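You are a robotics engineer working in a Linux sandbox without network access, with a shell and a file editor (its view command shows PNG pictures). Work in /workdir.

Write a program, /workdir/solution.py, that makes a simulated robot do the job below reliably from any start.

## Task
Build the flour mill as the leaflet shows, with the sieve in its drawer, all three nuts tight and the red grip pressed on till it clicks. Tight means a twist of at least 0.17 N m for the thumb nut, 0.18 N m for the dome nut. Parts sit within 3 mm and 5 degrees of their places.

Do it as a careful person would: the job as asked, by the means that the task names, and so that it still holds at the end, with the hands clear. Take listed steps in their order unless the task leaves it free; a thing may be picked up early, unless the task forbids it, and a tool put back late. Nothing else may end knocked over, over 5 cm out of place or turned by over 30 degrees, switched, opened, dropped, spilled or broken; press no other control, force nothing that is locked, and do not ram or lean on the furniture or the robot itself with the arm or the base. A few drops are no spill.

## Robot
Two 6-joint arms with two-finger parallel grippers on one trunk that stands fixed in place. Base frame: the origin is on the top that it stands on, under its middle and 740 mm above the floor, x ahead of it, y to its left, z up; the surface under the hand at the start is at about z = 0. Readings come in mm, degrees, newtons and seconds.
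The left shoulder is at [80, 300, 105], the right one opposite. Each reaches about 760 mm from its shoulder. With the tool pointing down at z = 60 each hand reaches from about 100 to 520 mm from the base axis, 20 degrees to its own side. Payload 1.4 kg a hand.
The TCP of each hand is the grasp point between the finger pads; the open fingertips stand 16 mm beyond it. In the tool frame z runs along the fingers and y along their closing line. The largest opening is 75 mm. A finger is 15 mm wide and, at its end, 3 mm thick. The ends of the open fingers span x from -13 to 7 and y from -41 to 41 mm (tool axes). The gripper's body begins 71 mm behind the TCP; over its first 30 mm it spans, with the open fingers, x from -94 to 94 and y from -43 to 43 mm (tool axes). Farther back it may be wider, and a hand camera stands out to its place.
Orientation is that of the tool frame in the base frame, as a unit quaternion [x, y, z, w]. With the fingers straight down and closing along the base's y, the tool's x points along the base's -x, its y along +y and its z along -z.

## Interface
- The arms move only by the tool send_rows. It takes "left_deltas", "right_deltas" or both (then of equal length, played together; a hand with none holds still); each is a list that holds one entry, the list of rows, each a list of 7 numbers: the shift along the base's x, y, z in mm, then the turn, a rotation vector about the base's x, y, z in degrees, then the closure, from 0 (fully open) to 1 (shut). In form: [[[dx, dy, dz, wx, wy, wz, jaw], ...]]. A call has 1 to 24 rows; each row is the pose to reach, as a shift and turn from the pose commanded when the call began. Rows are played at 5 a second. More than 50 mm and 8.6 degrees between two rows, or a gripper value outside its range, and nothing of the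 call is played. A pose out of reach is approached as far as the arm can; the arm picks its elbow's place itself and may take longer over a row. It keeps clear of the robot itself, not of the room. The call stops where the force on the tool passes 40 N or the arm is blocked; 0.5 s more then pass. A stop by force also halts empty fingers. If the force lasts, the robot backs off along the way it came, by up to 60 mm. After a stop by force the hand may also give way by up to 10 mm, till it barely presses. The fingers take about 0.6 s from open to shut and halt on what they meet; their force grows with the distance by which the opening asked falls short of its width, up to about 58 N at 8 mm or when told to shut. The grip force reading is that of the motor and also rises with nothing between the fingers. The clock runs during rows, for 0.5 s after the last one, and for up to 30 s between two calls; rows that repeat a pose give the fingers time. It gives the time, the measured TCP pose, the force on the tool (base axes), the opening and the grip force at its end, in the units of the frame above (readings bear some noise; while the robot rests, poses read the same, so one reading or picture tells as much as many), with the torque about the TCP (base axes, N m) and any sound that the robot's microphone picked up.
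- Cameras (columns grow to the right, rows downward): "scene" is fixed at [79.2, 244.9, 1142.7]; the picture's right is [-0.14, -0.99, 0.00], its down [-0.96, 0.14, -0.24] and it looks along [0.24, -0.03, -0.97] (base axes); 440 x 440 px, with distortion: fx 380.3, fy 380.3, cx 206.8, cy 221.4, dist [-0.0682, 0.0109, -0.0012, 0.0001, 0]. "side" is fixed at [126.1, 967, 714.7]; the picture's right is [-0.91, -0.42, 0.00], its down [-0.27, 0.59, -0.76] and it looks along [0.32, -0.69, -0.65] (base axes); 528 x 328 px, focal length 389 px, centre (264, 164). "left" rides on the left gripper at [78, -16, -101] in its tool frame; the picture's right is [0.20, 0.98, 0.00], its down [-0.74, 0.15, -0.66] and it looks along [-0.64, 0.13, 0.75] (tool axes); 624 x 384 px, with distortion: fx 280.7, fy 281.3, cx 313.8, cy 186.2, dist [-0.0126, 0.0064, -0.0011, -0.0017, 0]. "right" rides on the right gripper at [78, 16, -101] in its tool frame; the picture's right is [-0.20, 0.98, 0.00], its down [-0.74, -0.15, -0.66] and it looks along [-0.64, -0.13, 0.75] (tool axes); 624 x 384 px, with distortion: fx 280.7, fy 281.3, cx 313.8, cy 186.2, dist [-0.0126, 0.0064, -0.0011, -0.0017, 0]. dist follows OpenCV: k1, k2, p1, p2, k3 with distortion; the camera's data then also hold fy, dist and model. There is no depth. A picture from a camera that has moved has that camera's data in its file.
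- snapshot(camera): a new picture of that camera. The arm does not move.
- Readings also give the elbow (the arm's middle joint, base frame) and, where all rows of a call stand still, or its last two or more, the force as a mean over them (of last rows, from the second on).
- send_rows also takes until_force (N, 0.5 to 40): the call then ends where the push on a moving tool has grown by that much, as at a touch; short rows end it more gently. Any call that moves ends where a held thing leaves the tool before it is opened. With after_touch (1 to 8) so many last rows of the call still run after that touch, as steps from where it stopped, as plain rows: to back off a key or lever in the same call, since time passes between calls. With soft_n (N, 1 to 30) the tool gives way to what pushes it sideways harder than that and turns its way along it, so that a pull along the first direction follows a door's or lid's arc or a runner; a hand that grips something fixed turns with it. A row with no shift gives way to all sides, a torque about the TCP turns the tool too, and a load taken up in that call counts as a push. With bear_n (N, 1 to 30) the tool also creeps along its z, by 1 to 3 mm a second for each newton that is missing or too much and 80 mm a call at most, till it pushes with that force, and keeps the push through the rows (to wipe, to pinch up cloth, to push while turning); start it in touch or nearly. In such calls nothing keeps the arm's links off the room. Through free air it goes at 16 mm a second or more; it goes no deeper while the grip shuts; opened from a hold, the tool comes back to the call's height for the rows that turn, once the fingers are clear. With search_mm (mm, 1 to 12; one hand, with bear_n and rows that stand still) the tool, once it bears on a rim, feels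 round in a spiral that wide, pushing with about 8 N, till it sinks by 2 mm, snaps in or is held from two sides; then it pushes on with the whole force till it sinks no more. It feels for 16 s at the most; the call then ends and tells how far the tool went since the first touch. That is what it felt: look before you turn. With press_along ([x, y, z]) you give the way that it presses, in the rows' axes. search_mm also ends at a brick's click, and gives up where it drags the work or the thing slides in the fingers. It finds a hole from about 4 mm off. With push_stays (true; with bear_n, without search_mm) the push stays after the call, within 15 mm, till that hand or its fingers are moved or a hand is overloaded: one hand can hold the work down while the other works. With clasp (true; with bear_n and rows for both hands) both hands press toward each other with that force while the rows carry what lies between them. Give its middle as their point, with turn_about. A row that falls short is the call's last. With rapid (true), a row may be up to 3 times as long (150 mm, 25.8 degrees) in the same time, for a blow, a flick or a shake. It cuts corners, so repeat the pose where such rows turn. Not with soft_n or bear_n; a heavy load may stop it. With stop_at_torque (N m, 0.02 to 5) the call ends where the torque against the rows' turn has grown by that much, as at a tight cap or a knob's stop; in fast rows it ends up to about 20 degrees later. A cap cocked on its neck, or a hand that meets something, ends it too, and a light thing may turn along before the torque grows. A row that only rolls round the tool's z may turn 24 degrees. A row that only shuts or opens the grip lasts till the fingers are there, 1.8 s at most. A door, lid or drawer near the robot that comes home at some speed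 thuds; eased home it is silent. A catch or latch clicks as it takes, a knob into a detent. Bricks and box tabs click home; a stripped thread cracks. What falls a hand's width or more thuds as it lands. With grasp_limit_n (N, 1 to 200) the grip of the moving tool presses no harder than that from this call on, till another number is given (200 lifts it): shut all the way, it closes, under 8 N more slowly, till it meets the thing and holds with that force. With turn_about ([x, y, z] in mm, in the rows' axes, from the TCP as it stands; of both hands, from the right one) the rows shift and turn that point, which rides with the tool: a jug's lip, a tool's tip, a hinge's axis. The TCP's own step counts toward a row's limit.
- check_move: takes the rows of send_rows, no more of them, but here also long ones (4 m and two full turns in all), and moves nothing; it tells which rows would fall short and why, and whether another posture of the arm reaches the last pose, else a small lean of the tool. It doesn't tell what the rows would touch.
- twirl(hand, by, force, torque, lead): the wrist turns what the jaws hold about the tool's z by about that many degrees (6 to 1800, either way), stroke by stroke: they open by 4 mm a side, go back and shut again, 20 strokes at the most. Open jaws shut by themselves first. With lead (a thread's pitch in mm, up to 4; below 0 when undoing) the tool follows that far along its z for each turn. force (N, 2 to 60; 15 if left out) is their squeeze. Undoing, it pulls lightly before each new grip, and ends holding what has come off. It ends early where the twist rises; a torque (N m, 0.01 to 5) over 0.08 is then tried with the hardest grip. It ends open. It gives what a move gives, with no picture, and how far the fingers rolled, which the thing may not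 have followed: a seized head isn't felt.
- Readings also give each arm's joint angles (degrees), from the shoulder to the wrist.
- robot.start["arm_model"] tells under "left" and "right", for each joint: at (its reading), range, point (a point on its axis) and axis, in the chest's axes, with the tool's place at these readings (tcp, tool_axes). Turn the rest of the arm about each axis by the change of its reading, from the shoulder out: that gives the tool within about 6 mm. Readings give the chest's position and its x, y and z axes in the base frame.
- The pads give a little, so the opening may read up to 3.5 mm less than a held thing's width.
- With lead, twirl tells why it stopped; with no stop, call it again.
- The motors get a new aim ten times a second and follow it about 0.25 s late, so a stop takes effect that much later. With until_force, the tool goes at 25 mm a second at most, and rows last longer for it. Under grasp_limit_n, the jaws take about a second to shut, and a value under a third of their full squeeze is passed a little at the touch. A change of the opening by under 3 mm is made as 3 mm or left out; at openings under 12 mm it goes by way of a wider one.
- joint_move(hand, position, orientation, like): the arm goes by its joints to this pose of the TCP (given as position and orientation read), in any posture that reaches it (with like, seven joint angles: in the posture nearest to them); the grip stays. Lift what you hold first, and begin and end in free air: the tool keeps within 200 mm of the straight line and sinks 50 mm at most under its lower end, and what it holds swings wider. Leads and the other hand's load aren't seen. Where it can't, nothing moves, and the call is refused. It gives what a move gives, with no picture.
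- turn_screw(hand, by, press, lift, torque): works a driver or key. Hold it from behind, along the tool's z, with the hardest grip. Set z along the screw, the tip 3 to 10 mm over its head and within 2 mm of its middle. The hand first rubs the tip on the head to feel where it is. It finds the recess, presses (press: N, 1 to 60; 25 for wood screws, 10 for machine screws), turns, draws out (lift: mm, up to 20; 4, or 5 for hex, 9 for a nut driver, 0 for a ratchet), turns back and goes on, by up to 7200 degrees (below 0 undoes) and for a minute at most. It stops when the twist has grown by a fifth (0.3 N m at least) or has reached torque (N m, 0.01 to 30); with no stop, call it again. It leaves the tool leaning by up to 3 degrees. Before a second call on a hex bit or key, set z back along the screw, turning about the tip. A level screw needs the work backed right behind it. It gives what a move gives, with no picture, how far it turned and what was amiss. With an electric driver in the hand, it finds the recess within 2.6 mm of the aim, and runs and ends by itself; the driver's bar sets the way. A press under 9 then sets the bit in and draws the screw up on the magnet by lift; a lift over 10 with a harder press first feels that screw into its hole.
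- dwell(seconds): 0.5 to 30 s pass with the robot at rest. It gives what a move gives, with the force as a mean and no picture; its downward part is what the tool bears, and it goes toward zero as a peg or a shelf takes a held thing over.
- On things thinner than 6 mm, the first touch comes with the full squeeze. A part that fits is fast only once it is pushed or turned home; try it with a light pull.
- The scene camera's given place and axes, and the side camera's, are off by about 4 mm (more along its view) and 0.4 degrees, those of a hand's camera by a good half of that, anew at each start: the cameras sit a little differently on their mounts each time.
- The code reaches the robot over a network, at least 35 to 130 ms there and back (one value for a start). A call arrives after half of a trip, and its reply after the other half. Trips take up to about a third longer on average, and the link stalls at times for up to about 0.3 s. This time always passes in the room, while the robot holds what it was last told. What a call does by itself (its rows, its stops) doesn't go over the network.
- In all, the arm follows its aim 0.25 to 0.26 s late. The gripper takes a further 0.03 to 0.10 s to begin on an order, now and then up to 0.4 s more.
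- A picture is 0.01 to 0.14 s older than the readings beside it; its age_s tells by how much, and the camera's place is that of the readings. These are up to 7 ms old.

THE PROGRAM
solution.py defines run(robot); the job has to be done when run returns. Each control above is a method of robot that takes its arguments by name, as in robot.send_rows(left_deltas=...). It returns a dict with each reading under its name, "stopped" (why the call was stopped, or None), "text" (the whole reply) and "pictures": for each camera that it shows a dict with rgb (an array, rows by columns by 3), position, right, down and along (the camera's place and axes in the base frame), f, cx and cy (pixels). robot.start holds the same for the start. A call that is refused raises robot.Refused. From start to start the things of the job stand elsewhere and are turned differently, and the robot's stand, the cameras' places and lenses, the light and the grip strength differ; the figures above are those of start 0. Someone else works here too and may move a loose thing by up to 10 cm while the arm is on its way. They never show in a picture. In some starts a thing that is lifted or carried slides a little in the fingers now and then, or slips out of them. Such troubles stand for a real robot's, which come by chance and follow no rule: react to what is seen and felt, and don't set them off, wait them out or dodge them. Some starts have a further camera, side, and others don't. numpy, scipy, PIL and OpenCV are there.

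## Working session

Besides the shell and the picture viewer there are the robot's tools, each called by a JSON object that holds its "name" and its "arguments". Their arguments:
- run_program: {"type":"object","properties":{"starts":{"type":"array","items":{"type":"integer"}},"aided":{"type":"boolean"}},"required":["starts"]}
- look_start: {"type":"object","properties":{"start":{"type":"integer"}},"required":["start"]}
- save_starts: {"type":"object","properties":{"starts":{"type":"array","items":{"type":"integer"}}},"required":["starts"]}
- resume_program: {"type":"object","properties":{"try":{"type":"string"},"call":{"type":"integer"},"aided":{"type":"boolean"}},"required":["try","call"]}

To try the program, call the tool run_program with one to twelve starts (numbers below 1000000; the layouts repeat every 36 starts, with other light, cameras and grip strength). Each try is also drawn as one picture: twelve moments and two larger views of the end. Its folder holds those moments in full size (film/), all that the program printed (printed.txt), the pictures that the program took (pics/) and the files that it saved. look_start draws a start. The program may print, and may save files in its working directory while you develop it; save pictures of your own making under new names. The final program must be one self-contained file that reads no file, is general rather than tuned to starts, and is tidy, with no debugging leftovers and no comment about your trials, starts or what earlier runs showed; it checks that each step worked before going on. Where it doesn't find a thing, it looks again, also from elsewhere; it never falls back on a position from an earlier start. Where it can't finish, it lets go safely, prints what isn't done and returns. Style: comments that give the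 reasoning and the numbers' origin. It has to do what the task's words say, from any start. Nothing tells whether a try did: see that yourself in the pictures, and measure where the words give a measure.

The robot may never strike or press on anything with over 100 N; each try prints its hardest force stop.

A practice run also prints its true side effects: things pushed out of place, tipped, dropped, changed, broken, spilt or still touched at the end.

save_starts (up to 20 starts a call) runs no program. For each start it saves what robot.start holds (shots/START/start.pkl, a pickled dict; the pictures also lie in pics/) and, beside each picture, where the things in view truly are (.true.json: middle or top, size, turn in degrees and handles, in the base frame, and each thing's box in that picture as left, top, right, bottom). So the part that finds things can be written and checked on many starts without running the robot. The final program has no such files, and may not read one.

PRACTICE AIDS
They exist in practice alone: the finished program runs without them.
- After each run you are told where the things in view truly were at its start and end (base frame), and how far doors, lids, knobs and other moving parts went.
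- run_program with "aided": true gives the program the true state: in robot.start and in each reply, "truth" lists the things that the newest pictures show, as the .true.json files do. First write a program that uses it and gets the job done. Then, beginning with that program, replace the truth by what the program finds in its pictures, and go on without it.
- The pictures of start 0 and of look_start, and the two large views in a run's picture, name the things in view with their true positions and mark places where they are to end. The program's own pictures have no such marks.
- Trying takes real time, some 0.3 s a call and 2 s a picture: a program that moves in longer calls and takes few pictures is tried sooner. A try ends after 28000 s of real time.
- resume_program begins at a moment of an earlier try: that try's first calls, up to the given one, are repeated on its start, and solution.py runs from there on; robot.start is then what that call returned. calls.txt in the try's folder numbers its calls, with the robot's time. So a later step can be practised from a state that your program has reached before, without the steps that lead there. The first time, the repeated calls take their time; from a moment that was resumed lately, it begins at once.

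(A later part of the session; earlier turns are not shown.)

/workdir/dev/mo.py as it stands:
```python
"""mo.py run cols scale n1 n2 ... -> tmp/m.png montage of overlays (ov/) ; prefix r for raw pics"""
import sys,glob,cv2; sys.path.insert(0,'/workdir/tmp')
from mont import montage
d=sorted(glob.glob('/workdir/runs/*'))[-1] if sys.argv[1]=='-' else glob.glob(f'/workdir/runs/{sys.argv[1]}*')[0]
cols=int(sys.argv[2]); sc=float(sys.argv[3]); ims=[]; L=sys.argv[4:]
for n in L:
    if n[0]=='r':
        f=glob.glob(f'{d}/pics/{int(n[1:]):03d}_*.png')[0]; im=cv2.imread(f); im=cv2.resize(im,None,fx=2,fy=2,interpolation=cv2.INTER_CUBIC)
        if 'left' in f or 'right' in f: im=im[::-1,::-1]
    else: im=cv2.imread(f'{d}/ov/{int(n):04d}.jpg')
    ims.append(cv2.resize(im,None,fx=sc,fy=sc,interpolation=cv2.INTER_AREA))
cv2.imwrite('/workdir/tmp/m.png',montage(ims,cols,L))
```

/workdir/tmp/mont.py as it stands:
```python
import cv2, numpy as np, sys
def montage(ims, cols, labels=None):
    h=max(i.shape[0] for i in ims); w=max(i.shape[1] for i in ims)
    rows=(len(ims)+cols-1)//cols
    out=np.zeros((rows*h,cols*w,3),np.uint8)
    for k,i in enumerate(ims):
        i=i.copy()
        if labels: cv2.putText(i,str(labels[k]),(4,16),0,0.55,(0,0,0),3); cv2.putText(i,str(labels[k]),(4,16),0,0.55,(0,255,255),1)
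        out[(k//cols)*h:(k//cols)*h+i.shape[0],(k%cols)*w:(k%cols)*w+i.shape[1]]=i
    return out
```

View /workdir/tmp/m.png

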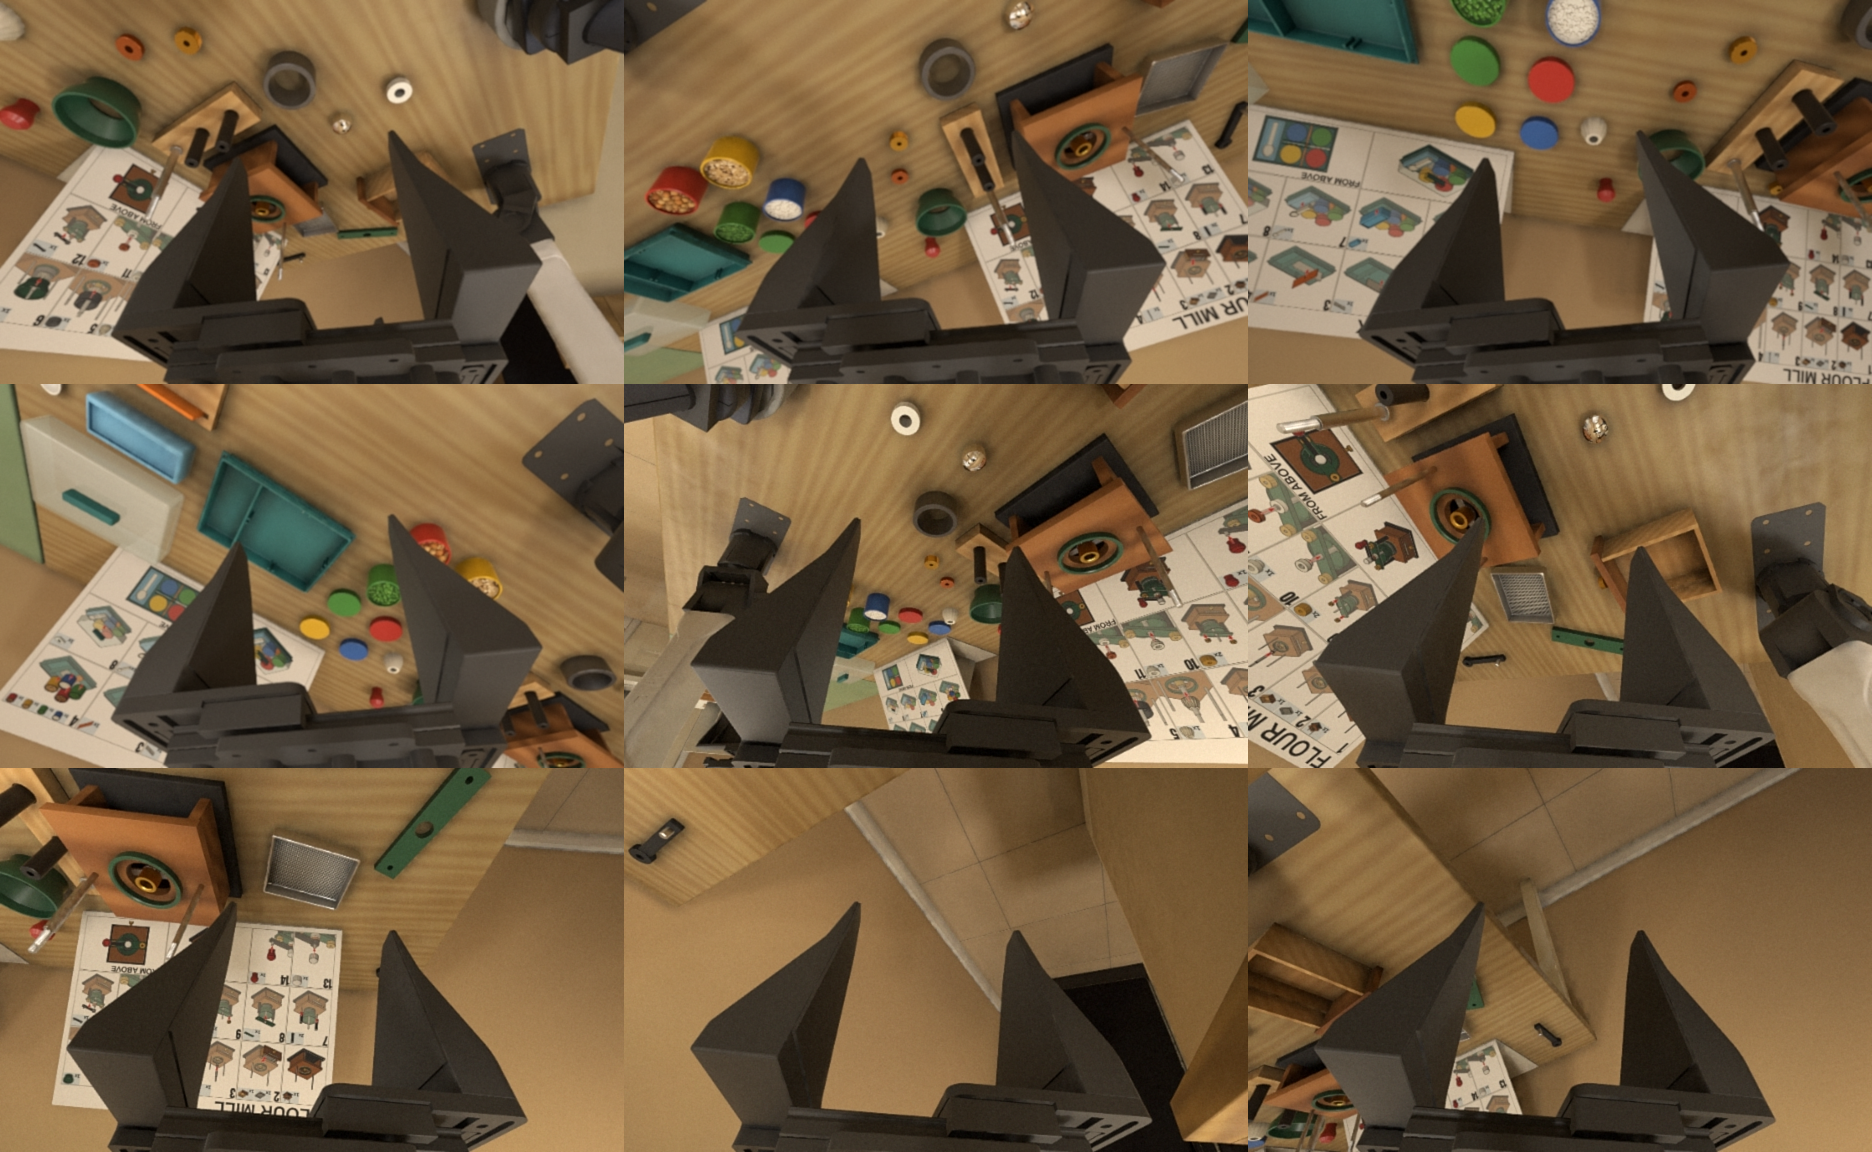

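```bash
cd /workdir; python3 dev/short.py runs/051_start32/log.txt | awk '/=== 10 /,/=== 13 /' | cut -c1-190 | grep -vE "^[0-9]* [lr][0-9]|torque|twist" | awk 'NR<42 || NR%12==0' | head -75; grep -E "^--- done" runs/051_start32/log.txt | cut -c1-150
```

```text
=== 10 the thumb nut
 * way thumb nut 0.5 left 30 [(0.4)]
572 L rack n305 e.79 f.23 s10 d1.3 | thumb nut WIDE n102 e.80 f.67 s0 d2.0
574 L rack n380 e.75 f.36 s2 d0.2 | thumb nut n117 e.78 f.50 s2 d0.7
576 L rack n345 e.76 f.43 s4 d0.8 | thumb nut n126 e.79 f.49 s3 d0.8
580 L thumb nut n97 e.79 f.45 s1 d1.2
582 L thumb nut n100 e.86 f.38 s1 d1.2
584 L case n226 e.74 f.74 s3 d1.3 | bridge n297 e.76 f.55 s5 d1.3 | hopper n197 e.77 f.52 s2 d0.8 | thumb nut n99 e.83 f.66 s0 d0.9
586 L case n247 e.75 f.75 s4 d1.1 | bridge n287 e.74 f.59 s3 d1.4 | drawer n51 e.77 f.70 s1 d0.1 | thumb nut n98 e.86 f.64 s0 d0.9
 * aligned [-0.3 0.1 3.9 0.3 0.6 0.5]
 * sank to [1.2 -0.1 -8.3 0.3 0.1 0.5]
590 L case n267 e.77 f.75 s2 d0.9 | bridge n276 e.79 f.63 s2 d1.1 | drawer n59 e.85 f.79 s1 d0.4 | thumb nut n97 e.89 f.63 s1 d0.6
 * end [1.4 0 -0.2 0.3 0.1 0.7]
594 L case n244 e.76 f.74 s1 d0.4 | bridge n272 e.76 f.59 s1 d1.3 | drawer n51 e.86 f.71 s0 d0.3 | thumb nut n126 e.81 f.68 s1 d0.5
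 * seated True [0 -0 0.4 0.3 0.4 0]
--- done the thumb nut t=943 cpu 4 | case at [342.0, 406.0, 85.0] y-122.0 t0; thumb nut rel(56,1,162) y102 t0; thumb nut at [129.0, 417.0, 6.0] y-149.0 t0
== checkpoint 11 call 595 real 1026s 387 MB
=== 11 tightening the thumb nut
 * stroke 30 60 -65
598 L case n109 e.72 f.74 s1 d1.0 | bridge n259 e.76 f.69 s4 d1.1 | thumb nut n115 e.82 f.63 s1 d0.3
600 L case n183 e.77 f.74 s1 d0.7 | bridge n204 e.76 f.69 s4 d1.0 | thumb nut n128 e.75 f.57 s1 d0.2
 * left 6.32
 * left 5.97
 * left 5.62
604 L case n191 e.75 f.69 s9 d1.5 | bridge n180 e.79 f.65 s2 d0.5 | thumb nut n128 e.81 f.61 s1 d0.4
 * left 5.06
 * left 4.71
 * left 4.37
608 L case n192 e.74 f.71 s3 d1.1 | bridge n178 e.80 f.63 s1 d0.2 | thumb nut n128 e.75 f.64 s0 d0.7
 * left 4.08
 * left 3.74
 * left 3.39
612 L case n204 e.76 f.75 s0 d0.6 | bridge n177 e.80 f.66 s1 d0.4 | thumb nut n128 e.79 f.67 s0 d0.4
 * left 3.09
 * left 2.74
 * left 2.39
616 L case n212 e.77 f.77 s1 d0.4 | bridge n175 e.75 f.65 s1 d0.5 | thumb nut n128 e.80 f.68 s0 d0.1
 * left 1.98
 * left 1.63
625 L case n219 e.77 f.75 s1 d1.6 | bridge n176 e.72 f.65 s1 d0.8 | thumb nut n123 e.71 f.61 s0 d0.2
 * left 1.31
 * check 15 True
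 * left 0.28
 * check 15 True
 * check 16 True
 * check 15 True
 * check 16 True
1098 L case n212 e.79 f.75 s3 d1.3 | bridge n179 e.78 f.64 s2 d1.1 | thumb nut n121 e.73 f.62 s0 d0.1
 * check 15 True
 * left 0.29
 * check 14 True
 * check 15 True
 * check 15 True
1495 L case n287 e.51 f.67 s25 d5.6 | drawer n90 e.50 f.64 s2 d1.3 | thumb nut BAD n100 e.78 f.61 s46 d4.5
1523 L thumb nut n105 e.84 f.56 s1 d0.4
--- done finding the parts t=46 cpu 48 | case at [434.0, 469.0, 85.0] y2.0 t0
--- done the sieve t=118 cpu 6 | case at [434.0, 469.0, 85.0] y2.0 t0; sieve at [136.0, 535.0, 34.0] y-110.0 t0
--- done the drawer t=522 cpu 100 | case at [342.0, 406.0, 85.0] y-122.0 t0; drawer rel(-0,-0,12) y0 t0
--- done the shaft t=558 cpu 5 | case at [342.0, 406.0, 85.0] y-122.0 t0; shaft rel(0,0,65) y61 t0
--- done the cone t=638 cpu 9 | case at [342.0, 406.0, 85.0] y-122.0 t0; cone rel(0,0,87) y59 t0
--- done the ring t=686 cpu 7 | case at [342.0, 406.0, 85.0] y-122.0 t0; ring rel(0,0,74) y-15 t0
--- done the hopper t=779 cpu 21 | case at [342.0, 406.0, 85.0] y-122.0 t0; hopper rel(0,0,94) y-168 t0
--- done the pillar t=820 cpu 7 | case at [342.0, 406.0, 85.0] y-122.0 t0; pillar rel(56,1,74) y90 t0; pillar at [401.0, 265.0, 41.0] y-84.0 t0
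--- done the pillar t=859 cpu 6 | case at [342.0, 406.0, 85.0] y-122.0 t0; pillar rel(56,1,74) y90 t0; pillar rel(-57,0,74) y89 t0
--- done the bridge t=909 cpu 6 | case at [342.0, 406.0, 85.0] y-122.0 t0; bridge rel(-1,1,146) y180 t0
--- done the thumb nut t=943 cpu 4 | case at [342.0, 406.0, 85.0] y-122.0 t0; thumb nut rel(56,1,162) y102 t0; thumb nut at [129.0, 417.0, 6.0] y-149.
--- done tightening the thumb nut t=2021 cpu 21 | case at [339.0, 405.0, 85.0] y-124.0 t0; thumb nut rel(57,-0,156) y82 t0; thumb nut at [129.0, 417.0
--- done the thumb nut t=2094 cpu 9 | case at [339.0, 405.0, 85.0] y-124.0 t0; thumb nut rel(57,-0,156) y82 t0; thumb nut rel(-55,-0,162) y-145 t0
--- done tightening the thumb nut t=2220 cpu 3 | case at [339.0, 405.0, 85.0] y-124.0 t0; thumb nut rel(57,-0,156) y82 t0; thumb nut rel(-55,-0,156) y
--- done the bush t=2325 cpu 8 | case at [339.0, 405.0, 85.0] y-124.0 t0; bush rel(0,0,147) y-16 t0
--- done the spacer t=2389 cpu 5 | case at [339.0, 405.0, 85.0] y-124.0 t0; spacer rel(0,0,168) y170 t0
--- done the crank t=2427 cpu 5 | case at [339.0, 405.0, 85.0] y-124.0 t0; crank rel(2,2,164) y33 t8
--- done the dome nut t=2459 cpu 4 | case at [339.0, 405.0, 85.0] y-124.0 t0; dome nut rel(2,2,196) y148 t1
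--- done tightening the dome nut t=2643 cpu 6 | case at [339.0, 405.0, 85.0] y-124.0 t0; dome nut rel(2,3,189) y-114 t1
--- done pointing the crank t=2656 cpu 2 | case at [339.0, 405.0, 85.0] y-124.0 t0; crank rel(1,0,176) y0 t1
--- done the grip t=2709 cpu 3 | case at [339.0, 405.0, 85.0] y-124.0 t0
--- done pointing the crank again t=2709 cpu 0 | case at [339.0, 405.0, 85.0] y-124.0 t0
```

```bash
cd /workdir; python3 dev/short.py runs/051_start20/log.txt | awk '/=== 9 /,/=== 10 /' | cut -c1-170 | grep -vE "^[0-9]* [lr][0-9]" | head -70
```

```text
=== 9 the bridge
 * way bridge 2.4 left 35 [(1.0)]
340 L bridge n265 e.87 f.70 s1 d0.9
342 L bridge n419 e.86 f.81 s5 d1.3
344 L bridge n494 e.82 f.70 s3 d0.2
348 L bridge n359 e.78 f.67 s3 d1.0
350 L bridge n358 e.84 f.70 s2 d0.9
353 L bridge n359 e.83 f.67 s2 d0.7 | shaft n32 e.49 s0 d0.4 | bush n26 e.90 f.62 s0 d0.6
355 L bridge n356 e.83 f.68 s0 d0.5 | hopper n135 e.85 f.46 s3 d0.9 | shaft n32 e.53 s0 d0.1
 * aligned [0.3 0.1 3 -0.1 -0.1 0]
 * sank to [-0.2 0.8 -10.2 -0.1 -0.1 0]
361 L case n51 e.79 f.78 s0 d0.3 | bridge n329 e.80 f.67 s0 d0.6 | hopper n230 e.79 f.70 s1 d0.7
 * aligned [-0.4 0.4 2.2 -0 -0.1 0]
 * sank to [0.6 0.2 -10.3 -0.1 -0.2 0.1]
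 * TROUBLE the bridge does not go on
 in fit_part bring lower | truth:
370 L bridge n356 e.84 f.63 s0 d0.2 | shaft n32 e.55 s1 d1.2 | bush n31 e.87 f.62 s0 d0.7
372 L bridge n355 e.83 f.68 s0 d0.2 | hopper n126 e.86 f.51 s1 d0.8 | shaft n34 e.57 s0 d0.2
 * aligned [0.5 -0.2 1.1 0.9 0.5 -0.4]
 * sank to [-0.1 0.1 -12.4 0.9 0.5 -0.3]
376 L case n52 e.80 f.82 s0 d0.3 | bridge n330 e.79 f.67 s0 d0.4 | hopper n229 e.79 f.62 s1 d0.8
 * aligned [-0.2 0.2 3.1 -0.2 -0 0.3]
 * sank to [0.4 -0.9 -0.3 -1.6 -0.9 0.2]
 * felt [1.2 0.2 -7.6 0 -0.4 0.2]
 * TROUBLE the bridge does not go on
 in fit_part bring lower | truth:
 * spot bridge left [230 580] 60 0.1 lean 0
394 L bridge n354 e.81 f.69 s0 d0.2 | crank n74 e.73 f.66 s3 d2.9 | bush n116 e.71 f.49 s2 d0.9
401 L bridge n322 e.90 f.83 s1 d1.1 | crank n78 e.73 f.67 s4 d2.4 | bush n87 e.74 f.57 s1 d0.7
 * way bridge 1.1 left 35 [(1.0)]
404 L bridge n271 e.90 f.77 s4 d1.4 | crank n77 e.74 f.68 s1 d0.6
406 L bridge n416 e.86 f.79 s7 d0.7 | crank n74 e.71 f.63 s2 d1.4
408 L bridge n498 e.81 f.70 s3 d0.7 | crank n69 e.67 f.63 s2 d1.3
411 L bridge n362 e.82 f.69 s2 d0.4
413 L bridge n358 e.84 f.73 s0 d0.4
415 L bridge n359 e.84 f.76 s0 d0.3
417 L bridge n359 e.84 f.69 s2 d0.3 | shaft n29 e.49 s0 d0.5 | bush n28 e.89 f.60 s0 d0.2
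419 L bridge n360 e.84 f.70 s1 d0.2 | hopper n119 e.87 f.53 s2 d0.9 | shaft n30 e.56 s0 d0.1
 * aligned [-0.1 0.4 2 0.9 0 -0.2]
 * sank to [0.2 0.1 -11.4 1 0 -0.1]
424 L case n48 e.81 f.78 s1 d0.8 | bridge n285 e.77 f.69 s0 d0.1 | hopper n226 e.79 f.59 s0 d0.5
 * aligned [-0.2 0.4 2.7 -0.3 0.1 0.2]
 * sank to [0.5 0.3 -11.6 -0.3 0.1 0.2]
430 L case n141 e.74 f.77 s3 d1.2 | bridge n259 e.76 f.68 s2 d0.6 | hopper n326 e.76 f.48 s2 d0.6
 * end [0.8 -0.2 -0 -0.1 -0.1 0]
434 L case n109 e.77 f.88 s0 d0.3 | bridge n450 e.82 f.69 s1 d0.6 | hopper n321 e.78 f.55 s1 d0.5
 * seated True [-0 -0.3 -0.1 0.1 0.2 0.2]
--- done the bridge t=658 cpu 19 | case at [354.0, 357.0, 85.0] y-124.0 t0; bridge rel(0,0,146) y0 t0
== checkpoint 10 call 435 real 734s 353 MB
=== 10 the thumb nut
```

```bash
cd /workdir; python3 dev/short.py runs/051_start32/log.txt | awk '/=== 11 /,/=== 12 /' | cut -c1-230 | sed -n '75,135p'; echo; grep -h "check" runs/05[01]_start*/log.txt | grep -v checkpoint | awk '{print $3,$4}' | sort -n | uniq -c | tr '\n' ';'; for r in runs/05[01]_start*; do echo -n "$r "; grep "\* check" $r/log.txt | head -8 | awk '{printf "%s%s ",$3,substr($4,1,1)}'; grep -m1 "j1.00" $r/log.txt | sed 's/.* w //' | cut -d' ' -f2; done
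```

```text
640 l1 d 0,0,0 got 1.5,-0.4,0.5 z177 w23.2c F-2,0,-1  
641 l8 d 5.4,11,1.8 r125/35 got -0.4,3,1.5 z179 w22.8c F0,1,0 rapid:True,stop_at_torque:0.11 STOP3 stopped in row 3 (left hand): the torque grew by the amount asked; the commanded pose is now the measured one
 * torque [0.11, 0.03, -0.09]
642 l1 d 0,0,0 got -0.1,0.5,0 z179 w35.9 F0,0,0  
643 l3 d 0.1,-3.8,-1.9 r35/36 got -1.3,-3.5,-2.9 z176 w35.9 F-1,0,-1 rapid:True 
 * twist 35 True
644 l1 d 0,0,0 got 1.7,0.4,0.1 z176 w22.8c F-1,0,0  
645 l9 d -0.3,3.9,1.7 r36/34 got 1.2,4.1,1.7 z178 w23.8c F2,0,1  
 * torque [-0.11, -0.06, 0.28]
646 l1 d 0,0,0 got -0.7,-0.1,0.9 z178 w35.9 F2,-1,1  
647 l3 d 0.3,-3.9,-1.8 r36/35 got -1.7,-4.3,-2.2 z176 w35.9 F-1,0,-1 rapid:True 
648 l1 d 0,0,0 got 1.4,-0.2,0.3 z176 w23.7c F-1,1,-1  
649 l2 d -0.3,2,1 r20/15 got 0.1,2.4,0.7 z177 w22.8c F0,0,0 rapid:True,stop_at_torque:0.24 STOP2 stopped in row 2 (left hand): the torque grew by the amount asked; the commanded pose is now the measured one
 * torque [0.06, 0.03, -0.01]
650 l1 d 0,0,0 got 0,0,0.1 z177 w35.9 F1,0,0  
651 l2 d -0.5,-3.1,-0.5 r15/15 got -1.5,-2.4,-0.7 z177 w35.9 F-1,0,-1 rapid:True 
 * check 15 True
652 l1 d 0,0,0 got 0.9,-0.6,0.1 z177 w23.7c F-1,1,0  
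653 l9 d -0.3,3.9,1.8 r36/34 got 1.2,5.6,1.6 z178 w23.8c F5,-1,1  
 * torque [0.02, 0.06, 0.37]
654 l1 d 0,0,0 got -1.1,-0.7,0.4 z179 w35.9 F2,-1,1  
655 l3 d 0.3,-3.9,-1.8 r36/35 got -2.4,-5.2,-2.3 z176 w35.9 F0,1,-1 rapid:True 
656 l1 d 0,0,0 got 2.2,-0.1,0.2 z177 w23.7c F-1,0,-1  
657 l2 d -0.3,2,1 r20/15 got -0.5,1.1,0.5 z177 w22.8c F-2,2,-1 rapid:True,stop_at_torque:0.24 STOP2 stopped in row 2 (left hand): the torque grew by the amount asked; the commanded pose is now the measured one
 * torque [-0.13, -0.13, -0.1]
658 l1 d 0,0,0 got -0.1,0.5,0 z177 w35.9 F1,0,1  
659 l2 d 0.7,-0.8,-0.4 r15/15 got -1.1,0.6,-0.2 z177 w35.9 F-2,0,-3 rapid:True 
 * check 15 True
660 l1 d 0,0,0 got 2,-1.3,-0.1 z177 w23.7c F-1,1,0  
661 l9 d -0.3,3.9,1.8 r36/33 got 1.1,4.9,1.8 z179 w23.8c F2,0,0  
 * torque [-0.05, 0.01, 0.29]
662 l1 d 0,0,0 got -0.4,0.3,-0.1 z178 w35.9 F0,0,0  
663 l3 d 0.3,-3.9,-1.8 r36/35 got -1,-4.3,-2.5 z176 w35.9 F-1,0,-1 rapid:True 
664 l1 d 0,0,0 got 0.5,-0.5,0.3 z176 w23.7c F-2,1,0  
665 l2 d -0.3,2,1 r20/16 got -0.1,2,0.6 z177 w22.8c F0,1,0 rapid:True,stop_at_torque:0.24 STOP2 stopped in row 2 (left hand): the torque grew by the amount asked; the commanded pose is now the measured one
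 * torque [0.1, 0.08, -0.01]
666 l1 d 0,0,0 got 0.1,0,0 z177 w35.9 F0,0,0  
667 l2 d -0.2,-3,-0.2 r16/16 got -1.2,-2.6,-0.3 z177 w35.9 F-1,1,-1 rapid:True 
 * check 16 True
668 L case n224 e.76 f.73 s1 d0.7 | bridge n179 e.79 f.67 s1 d0.7 | thumb nut n121 e.70 f.62 s0 d0.6
 * left 0.25
669 l1 d 0,0,0 got 1,-0.2,0.2 z177 w23.7c F0,0,0  
670 l8 d 5.4,11,2.3 r124/2 got -0.5,-0.5,0.1 z177 w22.9c F-1,1,0 rapid:True,stop_at_torque:0.11 STOP2 stopped in row 2 (left hand): the torque grew by the amount asked; the commanded pose is now the measured one
 * torque [-0.1, 0.06, -0.29]
671 l1 d 0,0,0 got 0.1,0.6,-0.1 z177 w35.9 F0,0,0  
672 l2 d 0,0.1,-0.2 r1/2 got -0.3,0.5,-0.6 z176 w35.9 F-1,1,0 rapid:True 
 * twist 2 True
673 l1 d 0,0,0 got 0.5,0.5,0.1 z176 w23.2c F0,0,0  
674 l9 d -0.2,3.9,1.7 r35/33 got 2.4,5.4,1.8 z178 w23.8c F0,-1,0  
 * torque [-0.09, -0.01, 0.26]
675 l1 d 0,0,0 got -1.4,-0.3,0.9 z179 w35.9 F2,-1,1  
676 l3 d 0.3,-3.9,-1.8 r35/34 got -1.8,-4.8,-2.8 z176 w35.9 F0,1,-1 rapid:True 
677 l1 d 0,0,0 got 1.2,0.1,0 z176 w23.7c F-1,0,0  
678 l2 d -0.3,1.9,1 r19/16 got 1.2,4.2,0.7 z177 w22.6c F0,-1,1 rapid:True,stop_at_torque:0.24 STOP2 stopped in row 2 (left hand): the torque grew by the amount asked; the commanded pose is now the measured one
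 * torque [0.06, 0.06, 0.02]
679 l1 d 0,0,0 got 0,-0.1,0.1 z177 w35.7 F1,0,0  
680 l2 d -1.7,-6.2,-0.3 r15/15 got -3,-6.1,-0.2 z177 w35.7 F-2,0,-1 rapid:True 
 * check 16 True
681 l1 d 0,0,0 got 1.2,-0.8,0.3 z177 w23.7c F0,1,0  
682 l9 d -0.3,3.9,1.8 r36/34 got 1.4,5.6,1.7 z179 w23.8c F2,-1,2  
 * torque [0.05, 0.15, 0.26]

      4 1 True;      1 2 True;      3 3 True;      1 4 True;      6 5 True;      3 6 True;      7 7 True;      5 8 True;      1 9 True;      3 10 True;      1 11 True;      3 13 True;     12 14 True;     66 15 True;     12 16 True;      1 18 True;      6 19 False;      3 20 False;runs/050_start25 51.0
runs/050_start26 52.7
runs/050_start27 15T 4T 16T 5T 8T 54.7
runs/050_start28 2T 8T 10T 57.8
runs/050_start29 10T 3T 19F 7T 51.7
runs/050_start30 8T 5T 6T 56.3
runs/050_start31 16T 5T 8T 7T 57.6
runs/051_start15 6T 58.3
runs/051_start20 5T 7T 7T 53.1
runs/051_start25 1T 19F 19F 10T 8T 51.4
runs/051_start26 13T 7T 7T 52.4
runs/051_start3 1T 57.0
runs/051_start32 15T 15T 16T 16T 15T 15T 16T 15T 52.9
runs/051_start33 5T 1T 19F 19F 19F 18T 3T 55.2
runs/051_start34 13T 13T 11T 55.8
runs/051_start35 3T 7T 20F 20F 20F 9T 57.5
```

```bash
cd /workdir; python3 dev/short.py runs/051_start20/log.txt | awk '/=== 9 /,/=== 10 /' | cut -c1-170 | sed -n '24,62p'; python3 dev/short.py runs/051_start25/log.txt | awk '/=== 9 /,/=== 10 /' | cut -c1-170 | sed -n '14,50p'
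```

```text
 * aligned [0.3 0.1 3 -0.1 -0.1 0]
359 l11 d 0,0,-14 got -0.9,0,-13 z209 w29.2c F2,0,-1  
 * sank to [-0.2 0.8 -10.2 -0.1 -0.1 0]
360 l4 d 0.7,0.1,-14 got 1,0,-15 z193 w29.2c F3,0,0  
361 L case n51 e.79 f.78 s0 d0.3 | bridge n329 e.80 f.67 s0 d0.6 | hopper n230 e.79 f.70 s1 d0.7
362 l2 d -0.4,0.3,-1.6 got -0.9,0,-1.7 z192 w29.2c F1,-1,0  
 * aligned [-0.4 0.4 2.2 -0 -0.1 0]
363 l11 d 0,0,-14 got 0.6,0.7,-13 z179 w29.2c F1,0,0  
 * sank to [0.6 0.2 -10.3 -0.1 -0.2 0.1]
364 l3 d -0.1,-0.6,-13 got 0,-0.1,-6.1 z173 w29.2c F0,0,4  
365 l2 d -0.1,-0.5,-6.6 got 0,0.3,-0.4 z173 w29.2c F-2,-2,7  
366 l2 d -0.1,-0.8,-6.2 got 0.5,-1.2,-0.5 z172 w29.2c F-2,0,9  
367 l7 d 0.2,-0.3,26 r2/1 got -0.4,0.1,5.1 z177 w29.2c F1,0,-1  
368 l8 d -0.5,0.4,53 got -1.2,-0.1,54 z231 w29.2c F-1,-1,-2  
 * TROUBLE the bridge does not go on
 in fit_part bring lower | truth:
369 l5 d -0.1,0,-0.1 got -0.1,-0.6,0.9 z232 w29.2c F-1,0,-2  
370 L bridge n356 e.84 f.63 s0 d0.2 | shaft n32 e.55 s1 d1.2 | bush n31 e.87 f.62 s0 d0.7
371 l3 d 1.6,-0.3,-8.1 got 2,-0.1,-7.7 z224 w29.2c F1,0,1  
372 L bridge n355 e.83 f.68 s0 d0.2 | hopper n126 e.86 f.51 s1 d0.8 | shaft n34 e.57 s0 d0.2
373 l2 d -0.5,-0.1,-2.5 got -0.2,0.1,-3.8 z220 w29.2c F1,0,1  
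 * aligned [0.5 -0.2 1.1 0.9 0.5 -0.4]
374 l11 d 0,0,-14 got -0.7,-0.2,-14 z207 w29.2c F1,0,0  
 * sank to [-0.1 0.1 -12.4 0.9 0.5 -0.3]
375 l3 d 0,0.4,-12 got 0,-0.7,-13 z194 w29.2c F0,0,2  
376 L case n52 e.80 f.82 s0 d0.3 | bridge n330 e.79 f.67 s0 d0.4 | hopper n229 e.79 f.62 s1 d0.8
377 l2 d 0.4,0.8,-2.2 got 0.9,1.2,-1.5 z193 w29.2c F2,0,1  
378 l2 d -1.1,-0.3,-0.7 got -0.7,0.5,-1.9 z191 w29.2c F4,-2,2  
379 l2 d -0.4,-0.8,1.2 got -1.1,0,0 z191 w29.2c F-1,0,-4  
380 l2 d 0.5,-0.5,0.8 got 0.4,-1.4,1.3 z192 w29.2c F0,0,-2  
381 l2 d 0.2,0.5,-0.1 got 0.1,0,0 z192 w29.2c F-1,0,-2  
382 l2 d 0.1,0.5,-0.1 got 0,0.6,0.5 z193 w29.2c F1,0,-1  
 * aligned [-0.2 0.2 3.1 -0.2 -0 0.3]
383 l10 d 0,0,-14 r0/2 got 0.7,0,-3.4 z189 w29.2c F0,0,5  
 * sank to [0.4 -0.9 -0.3 -1.6 -0.9 0.2]
384 l5 d 0,0,10 got -0.4,0.9,3 z192 w29.2c F-1,-1,-2  
385 l24 d -6.2,-2.6,-8.9 r3/1 got 0.5,0,-3.7 z188 w29.2c F2,-2,2  
386 l5 d 6.2,2.6,-1.6 r3/0 got -0.1,0.4,-6.6 z182 w29.2c F0,-1,-1  
 * felt [1.2 0.2 -7.6 0 -0.4 0.2]
460 l4 d 0.4,1.4,32 got -2.3,-0.1,27 z41 w29.2c F1,0,-2  
461 L bridge n369 e.88 f.37 s0 d0.2
462 l20 d 129,-63,-0.1 r15/15 got 130,-61,3.6 z45 w29.0c F0,1,0  
463 L bridge n303 e.88 f.35 s0 d0.2 | crank n235 e.76 f.65 s1 d0.2
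464 l5 d -0.2,0.1,-26 got -0.4,-0.5,-27 z18 w29.0c F-2,-1,0  
465 l3 d 2.4,-0.5,-4 got 2.9,0.9,-4 z14 w29.0c F4,-1,0  
466 l3 d 0,0,-5 got 0.3,-0.6,-0.7 z13 w29.0c F-1,0,4  
467 l2 d -1.6,1.3,4.2 got 0.1,1,0 z13 w29.0c F1,0,0  
468 l1 d 0,0,0 got 0.6,0,0.5 z14 w43.0 F0,0,0  
469 l5 d 0.9,1,46 got -0.8,0,42 z56 w43.0 F0,0,0  
470 L bridge n234 e.87 f.45 s2 d1.3 | crank n228 e.75 f.63 s2 d0.9
 * way bridge 1.4 left 40 [(1.3)]
471 l1 d 0,0,0 got 0.2,0,1.8 z58 w46.0 F-1,0,-1  
472 l9 d -3.8,-0.3,8.8 r20/20 got -2.6,0.7,9.7 z68 w46.0 F1,0,0  
473 L bridge n206 e.84 f.58 s2 d0.8 | crank n270 e.79 f.65 s1 d0.5
474 l5 d -0.5,-0.9,-38 got -1.4,-1.2,-37 z31 w46.0 F0,0,3 until_force:14 
475 L bridge n335 e.81 f.59 s3 d1.5 | crank n286 e.79 f.67 s1 d0.6
476 l3 d 0.4,-0.1,-19 got 1.6,0.3,-18 z13 w46.0 F0,0,1 until_force:14 
477 L bridge n387 e.68 f.60 s2 d1.4 | crank n250 e.82 f.63 s1 d0.8
478 l2 d -0.6,-0.9,-5.3 got -0.9,-0.5,-5.7 z7 w46.0 F1,0,0  
479 l2 d 0.5,-0.3,0.7 got 0.1,-0.7,0 z7 w46.0 F0,1,0  
480 l2 d 0.4,0.4,0.7 got 0,0.4,0 z7 w46.0 F0,1,0  
481 l1 d 0,0,0 got -0.1,-0.2,0.3 z7 w29.4c F-1,0,0  
482 L bridge n325 e.74 f.57 s1 d0.4
483 l4 d -0.1,1.2,31 r0/2 got -5.2,1,24 z32 w29.4c F0,0,-2  
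484 L bridge n380 e.76 f.59 s2 d0.9
485 l2 d -5.1,0.8,6.4 got -4.4,0.8,6.4 z38 w29.4c F0,-1,-3  
486 L bridge n307 e.78 f.58 s0 d0.6
487 l24 d 26,-202,184 r12/12 got 28,-200,187 z225 w29.2c F2,-1,0  
488 l2 d 0.1,-0.3,-1.9 got 0,-0.8,-1.3 z224 w29.2c F0,-1,0  
489 L bridge n360 e.83 f.69 s1 d0.3 | crank n89 e.82 f.66 s0 d0.6 | shaft n53 e.75 s2 d0.6
490 l3 d -0.2,-3.2,-9.6 got 1.2,-3,-13 z211 w29.2c F2,-2,-1  
491 L bridge n304 e.80 f.66 s0 d0.2 | crank n100 e.83 f.66 s0 d0.2 | shaft n44 e.64 s0 d0.1
492 l2 d -1.4,-0.5,1.4 got -1.6,-2.1,1 z212 w29.2c F0,0,0  
493 l2 d 0.8,1.9,0.5 got 0.6,1.1,0.7 z212 w29.2c F1,0,-1  
494 l2 d 0.2,0.7,-0.2 got 0.1,0.3,0 z212 w29.2c F1,-1,0  
 * aligned [-0.2 -0.4 2.7 0.2 0.5 0.1]
```

```bash
cd /workdir; awk '/=== 9 /,/=== 10 /' runs/051_start20/log.txt | grep -E "^(36[3-7]|38[6-9]|39[0-1]|42[6-9]) " | cut -c1-200; python3 dev/short.py runs/051_start25/log.txt | awk '/=== 9 /,/=== 10 /' | cut -c1-170 | sed -n '50,95p';  export PYTHONPATH=$PYTHONPATH:/workdir/tmp:/workdir/dev:/workdir/src; python dev/mo.py 051_start20 3 0.5 361 376 424 430 370 419
```

```text
363 t=553.9 r1.2 l 11 d [  0.    0.  -13.5   0.    0.    0. ] j1.00  got [  0.6   0.7 -12.6] [ 0.1 -0.1  0. ] z 179.1 w 29.2 52.9 F [ 1.3 -0.1  0.2] M [-0.02, -0.03, -0.01]  
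364 t=555.1 r0.9 l 3 d [ -0.1  -0.6 -12.7  -0.1   0.2  -0.1] j1.00  got [ 0.  -0.1 -6.1] [-0.1 -0.7 -0.1] z 173.0 w 29.2 53.1 F [-0.2 -0.4  3.6] M [-0.18, 0.18, 0.01]  
365 t=556.0 r0.8 l 2 d [-0.1 -0.5 -6.6  0.   1.  -0. ] j1.00  got [ 0.   0.3 -0.4] [0. 0. 0.] z 172.6 w 29.2 52.9 F [-1.7 -1.5  7.2] M [-0.24, 0.25, 0.07]  
366 t=557.0 r0.8 l 2 d [-0.1 -0.8 -6.2  0.   1.  -0. ] j1.00  got [ 0.5 -1.2 -0.5] [ 0.1  0.3 -0.3] z 172.1 w 29.2 53.2 F [-2.2  0.4  8.6] M [-0.38, 0.27, -0.01]  
367 t=559.0 r1.4 l 7 d [ 0.2 -0.3 25.6  0.1 -2.2 -0.4] j1.00  got [-0.4  0.1  5.1] [ 0.1  0.5 -0. ] z 177.2 w 29.2 52.3 F [ 0.7  0.1 -0.8] M [0.05, -0.02, 0.0]  
386 t=587.5 r1.0 l 5 d [ 6.2  2.6 -1.6  0.8 -2.6  0.4] j1.00  got [-0.1  0.4 -6.6] [-0.  -0.4 -0.1] z 181.9 w 29.2 53.0 F [ 0.  -0.7 -0.6] M [0.03, -0.02, 0.01]  
387 t=588.8 r1.0 l 4 d [ -0.5  -1.  -15.4  -0.3   0.2  -0.2] j1.00  got [-0.5  0.3 -8.6] [-0.1 -1.2  0.2] z 173.3 w 29.2 53.6 F [-1.6 -0.5  1.5] M [-0.14, 0.04, 0.0]  
388 t=589.8 r0.8 l 2 d [-0.1 -1.3 -6.8 -0.2  1.4 -0.3] j1.00  got [ 0.4 -0.5 -0.7] [-0.   0.5 -0.3] z 172.6 w 29.2 52.9 F [-2.   0.8  4.3] M [-0.27, 0.17, -0.03]  
389 t=590.8 r0.7 l 2 d [-0.5 -0.8 -6.1 -0.2  0.9 -0. ] j1.00  got [ 0.1 -0.5 -0.5] [ 0.1 -0.  -0.2] z 172.1 w 29.2 52.8 F [-1.   0.1 11.3] M [-0.24, 0.22, -0.08]  
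390 t=592.7 r1.3 l 7 d [ 0.5  2.4 26.5  1.1 -2.5 -0. ] j1.00  got [ 0.1 -0.1  6. ] [ 0.1  0.6 -0.1] z 178.1 w 29.2 52.8 F [-0.2  0.1 -1.3] M [0.02, -0.03, 0.08]  
391 t=595.0 r1.0 l 8 d [-0.5 -0.2 53.  -0.2  0.9  0.1] j1.00  got [-2.6 -0.4 54.3] [-0.3  0.8  0.1] z 232.4 w 29.2 53.4 F [ 1.2 -0.6  1.1] M [0.04, 0.02, 0.03]  
426 t=647.1 r0.4 l 2 d [ 0.5 -0.4 -0.3 -0.   0.  -0. ] j1.00  got [ 0.1 -0.3 -0.1] [0. 0. 0.] z 192.5 w 29.2 52.9 F [-0.5 -0.6 -0.9] M [0.02, 0.02, -0.01]  
427 t=649.7 r0.9 l 10 d [  0.    0.  -13.5   0.    0.    0. ] j1.00  got [  0.5   0.4 -14.3] [0. 0. 0.] z 178.2 w 29.2 53.2 F [ 1.2 -0.8 -1. ] M [0.05, -0.01, 0.01]  
428 t=650.9 r0.6 l 3 d [ -0.   -0.6 -11.4   0.2   0.2  -0.2] j1.00  got [  0.2  -1.  -11.3] [ 0.1  0.1 -0.3] z 166.9 w 29.2 52.5 F [ 1.7 -0.8  1.3] M [0.02, 0.03, -0.05]  
429 t=652.0 r0.9 l 3 d [ 0.   0.  -4.1  0.   0.   0. ] j1.00  got [ 0.4 -0.1 -1.7] [ 0.1 -0.3  0.1] z 165.2 w 29.2 53.2 F [ 0.9 -0.1 -0.2] M [0.04, 0.01, -0.02]  
 * aligned [-0.2 -0.4 2.7 0.2 0.5 0.1]
495 l10 d 0,0,-14 got -0.6,1.1,-12 z200 w29.2c F1,0,1  
 * sank to [-0.6 0.8 -9.3 0.3 0.5 -0]
496 l4 d 1.8,0.1,-16 got 1,-0.5,-17 z183 w29.2c F0,-1,0  
497 L case n47 e.82 f.64 s1 d1.1 | bridge n330 e.83 f.68 s2 d0.2 | hopper n259 e.72 f.61 s1 d0.4
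498 l2 d 0.5,1,-1.2 got 0.8,1.4,-0.4 z183 w29.2c F0,-1,0  
 * aligned [-0.3 0.4 3.3 -0.4 0.1 -0.2]
499 l11 d 0,0,-14 got 0.8,0.4,-14 z169 w29.2c F1,-1,0  
 * sank to [0.7 0.7 -10.3 -0.5 -0.1 -0.1]
500 l3 d -0.6,-0.9,-12 got -0.6,-1.2,-5.9 z163 w29.2c F1,-1,2  
501 l2 d 0,0.3,-6.6 got 0.1,0,-0.2 z163 w29.2c F1,0,4  
502 l2 d -0.1,0.3,-6.4 got 0.1,0,-0.3 z163 w29.2c F-1,0,5  
503 l6 d -1.6,0.1,24 r2/1 got -1.1,0.2,3.5 z166 w29.2c F-2,3,-4  
504 l8 d 0.2,0.3,53 got -1.4,1.6,56 z222 w29.2c F-2,2,-1  
 * TROUBLE the bridge does not go on
 in fit_part bring lower | truth:
505 l5 d 0,-0.1,0.1 got 0,0,0 z222 w29.2c F-1,1,-2  
506 L bridge n357 e.84 f.67 s0 d0.3 | crank n89 e.83 f.66 s0 d1.0 | shaft n54 e.69 s0 d0.4
507 l3 d 1.1,-1.6,-8.2 got 1.9,-2,-11 z212 w29.2c F1,-1,0  
508 L bridge n359 e.84 f.66 s0 d0.1 | crank n93 e.83 f.64 s1 d0.8 | shaft n44 e.61 s2 d0.7
509 l2 d -0.3,-0.5,0.4 got 0,-0.1,0 z212 w29.2c F1,0,0  
 * aligned [0.1 -0 2.3 0.6 0.5 -0.2]
510 l11 d 0,0,-14 got -0.3,-0.2,-13 z199 w29.2c F0,-1,1  
 * sank to [-0.2 -0.2 -10.5 0.6 0.5 -0.1]
511 l4 d 0.5,0.4,-14 got -0.6,0.6,-15 z184 w29.2c F-1,1,-2  
512 L case n46 e.84 f.61 s1 d0.6 | bridge n330 e.83 f.66 s3 d0.4 | hopper n260 e.73 f.56 s2 d0.7
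513 l2 d 0.5,-0.4,-2.4 got 0.6,-0.9,-1 z183 w29.2c F2,-1,1  
514 l2 d 0.3,0.2,-1.6 got 0.1,0,-1.9 z181 w29.2c F1,-1,0  
 * aligned [-0.2 -0.1 2.1 -0 0.2 0.2]
515 l10 d 0,0,-14 got 0.2,0.1,-15 z167 w29.2c F1,-1,0  
 * sank to [-0 -0.1 -12.8 0.1 0.3 0.2]
516 l3 d -0.1,0.2,-10 got 0,0.1,-10 z156 w29.2c F0,0,0  
517 l3 d 0,0,-4.2 got 0,0,-1.4 z155 w29.2c F0,-1,0  
518 L case n129 e.71 f.62 s2 d0.5 | bridge n222 e.77 f.69 s2 d0.5 | hopper n330 e.71 f.56 s1 d0.4
 * end [0.6 -0.3 0.2 -0.1 -0.4 -0.1]
519 l2 d -2.4,1.2,-2.3 got -0.2,1.3,0 z155 w29.2c F1,0,0  
520 l1 d 0,0,0 got -0.3,-0.1,0 z155 w37.2 F-1,0,-1  
521 l2 d -0.8,1,9.8 got -0.8,1.3,7.7 z163 w37.2 F1,0,-1  
522 L case n105 e.79 f.63 s7 d1.3 | bridge n314 e.84 f.74 s0 d0.5 | hopper n329 e.75 f.53 s0 d0.1
523 l5 d 0,1.7,51 got -0.1,1.1,54 z217 w37.2 F-1,1,-1  
 * seated True [0 0.1 -0.4 0.2 0.2 -0.1]
--- done the bridge t=786 cpu 14 | case at [401.0, 75.0, 85.0] y-169.0 t0; bridge rel(0,0,146) y180 t0
== checkpoint 10 call 523 real 846s 353 MB
=== 10 the thumb nut
```

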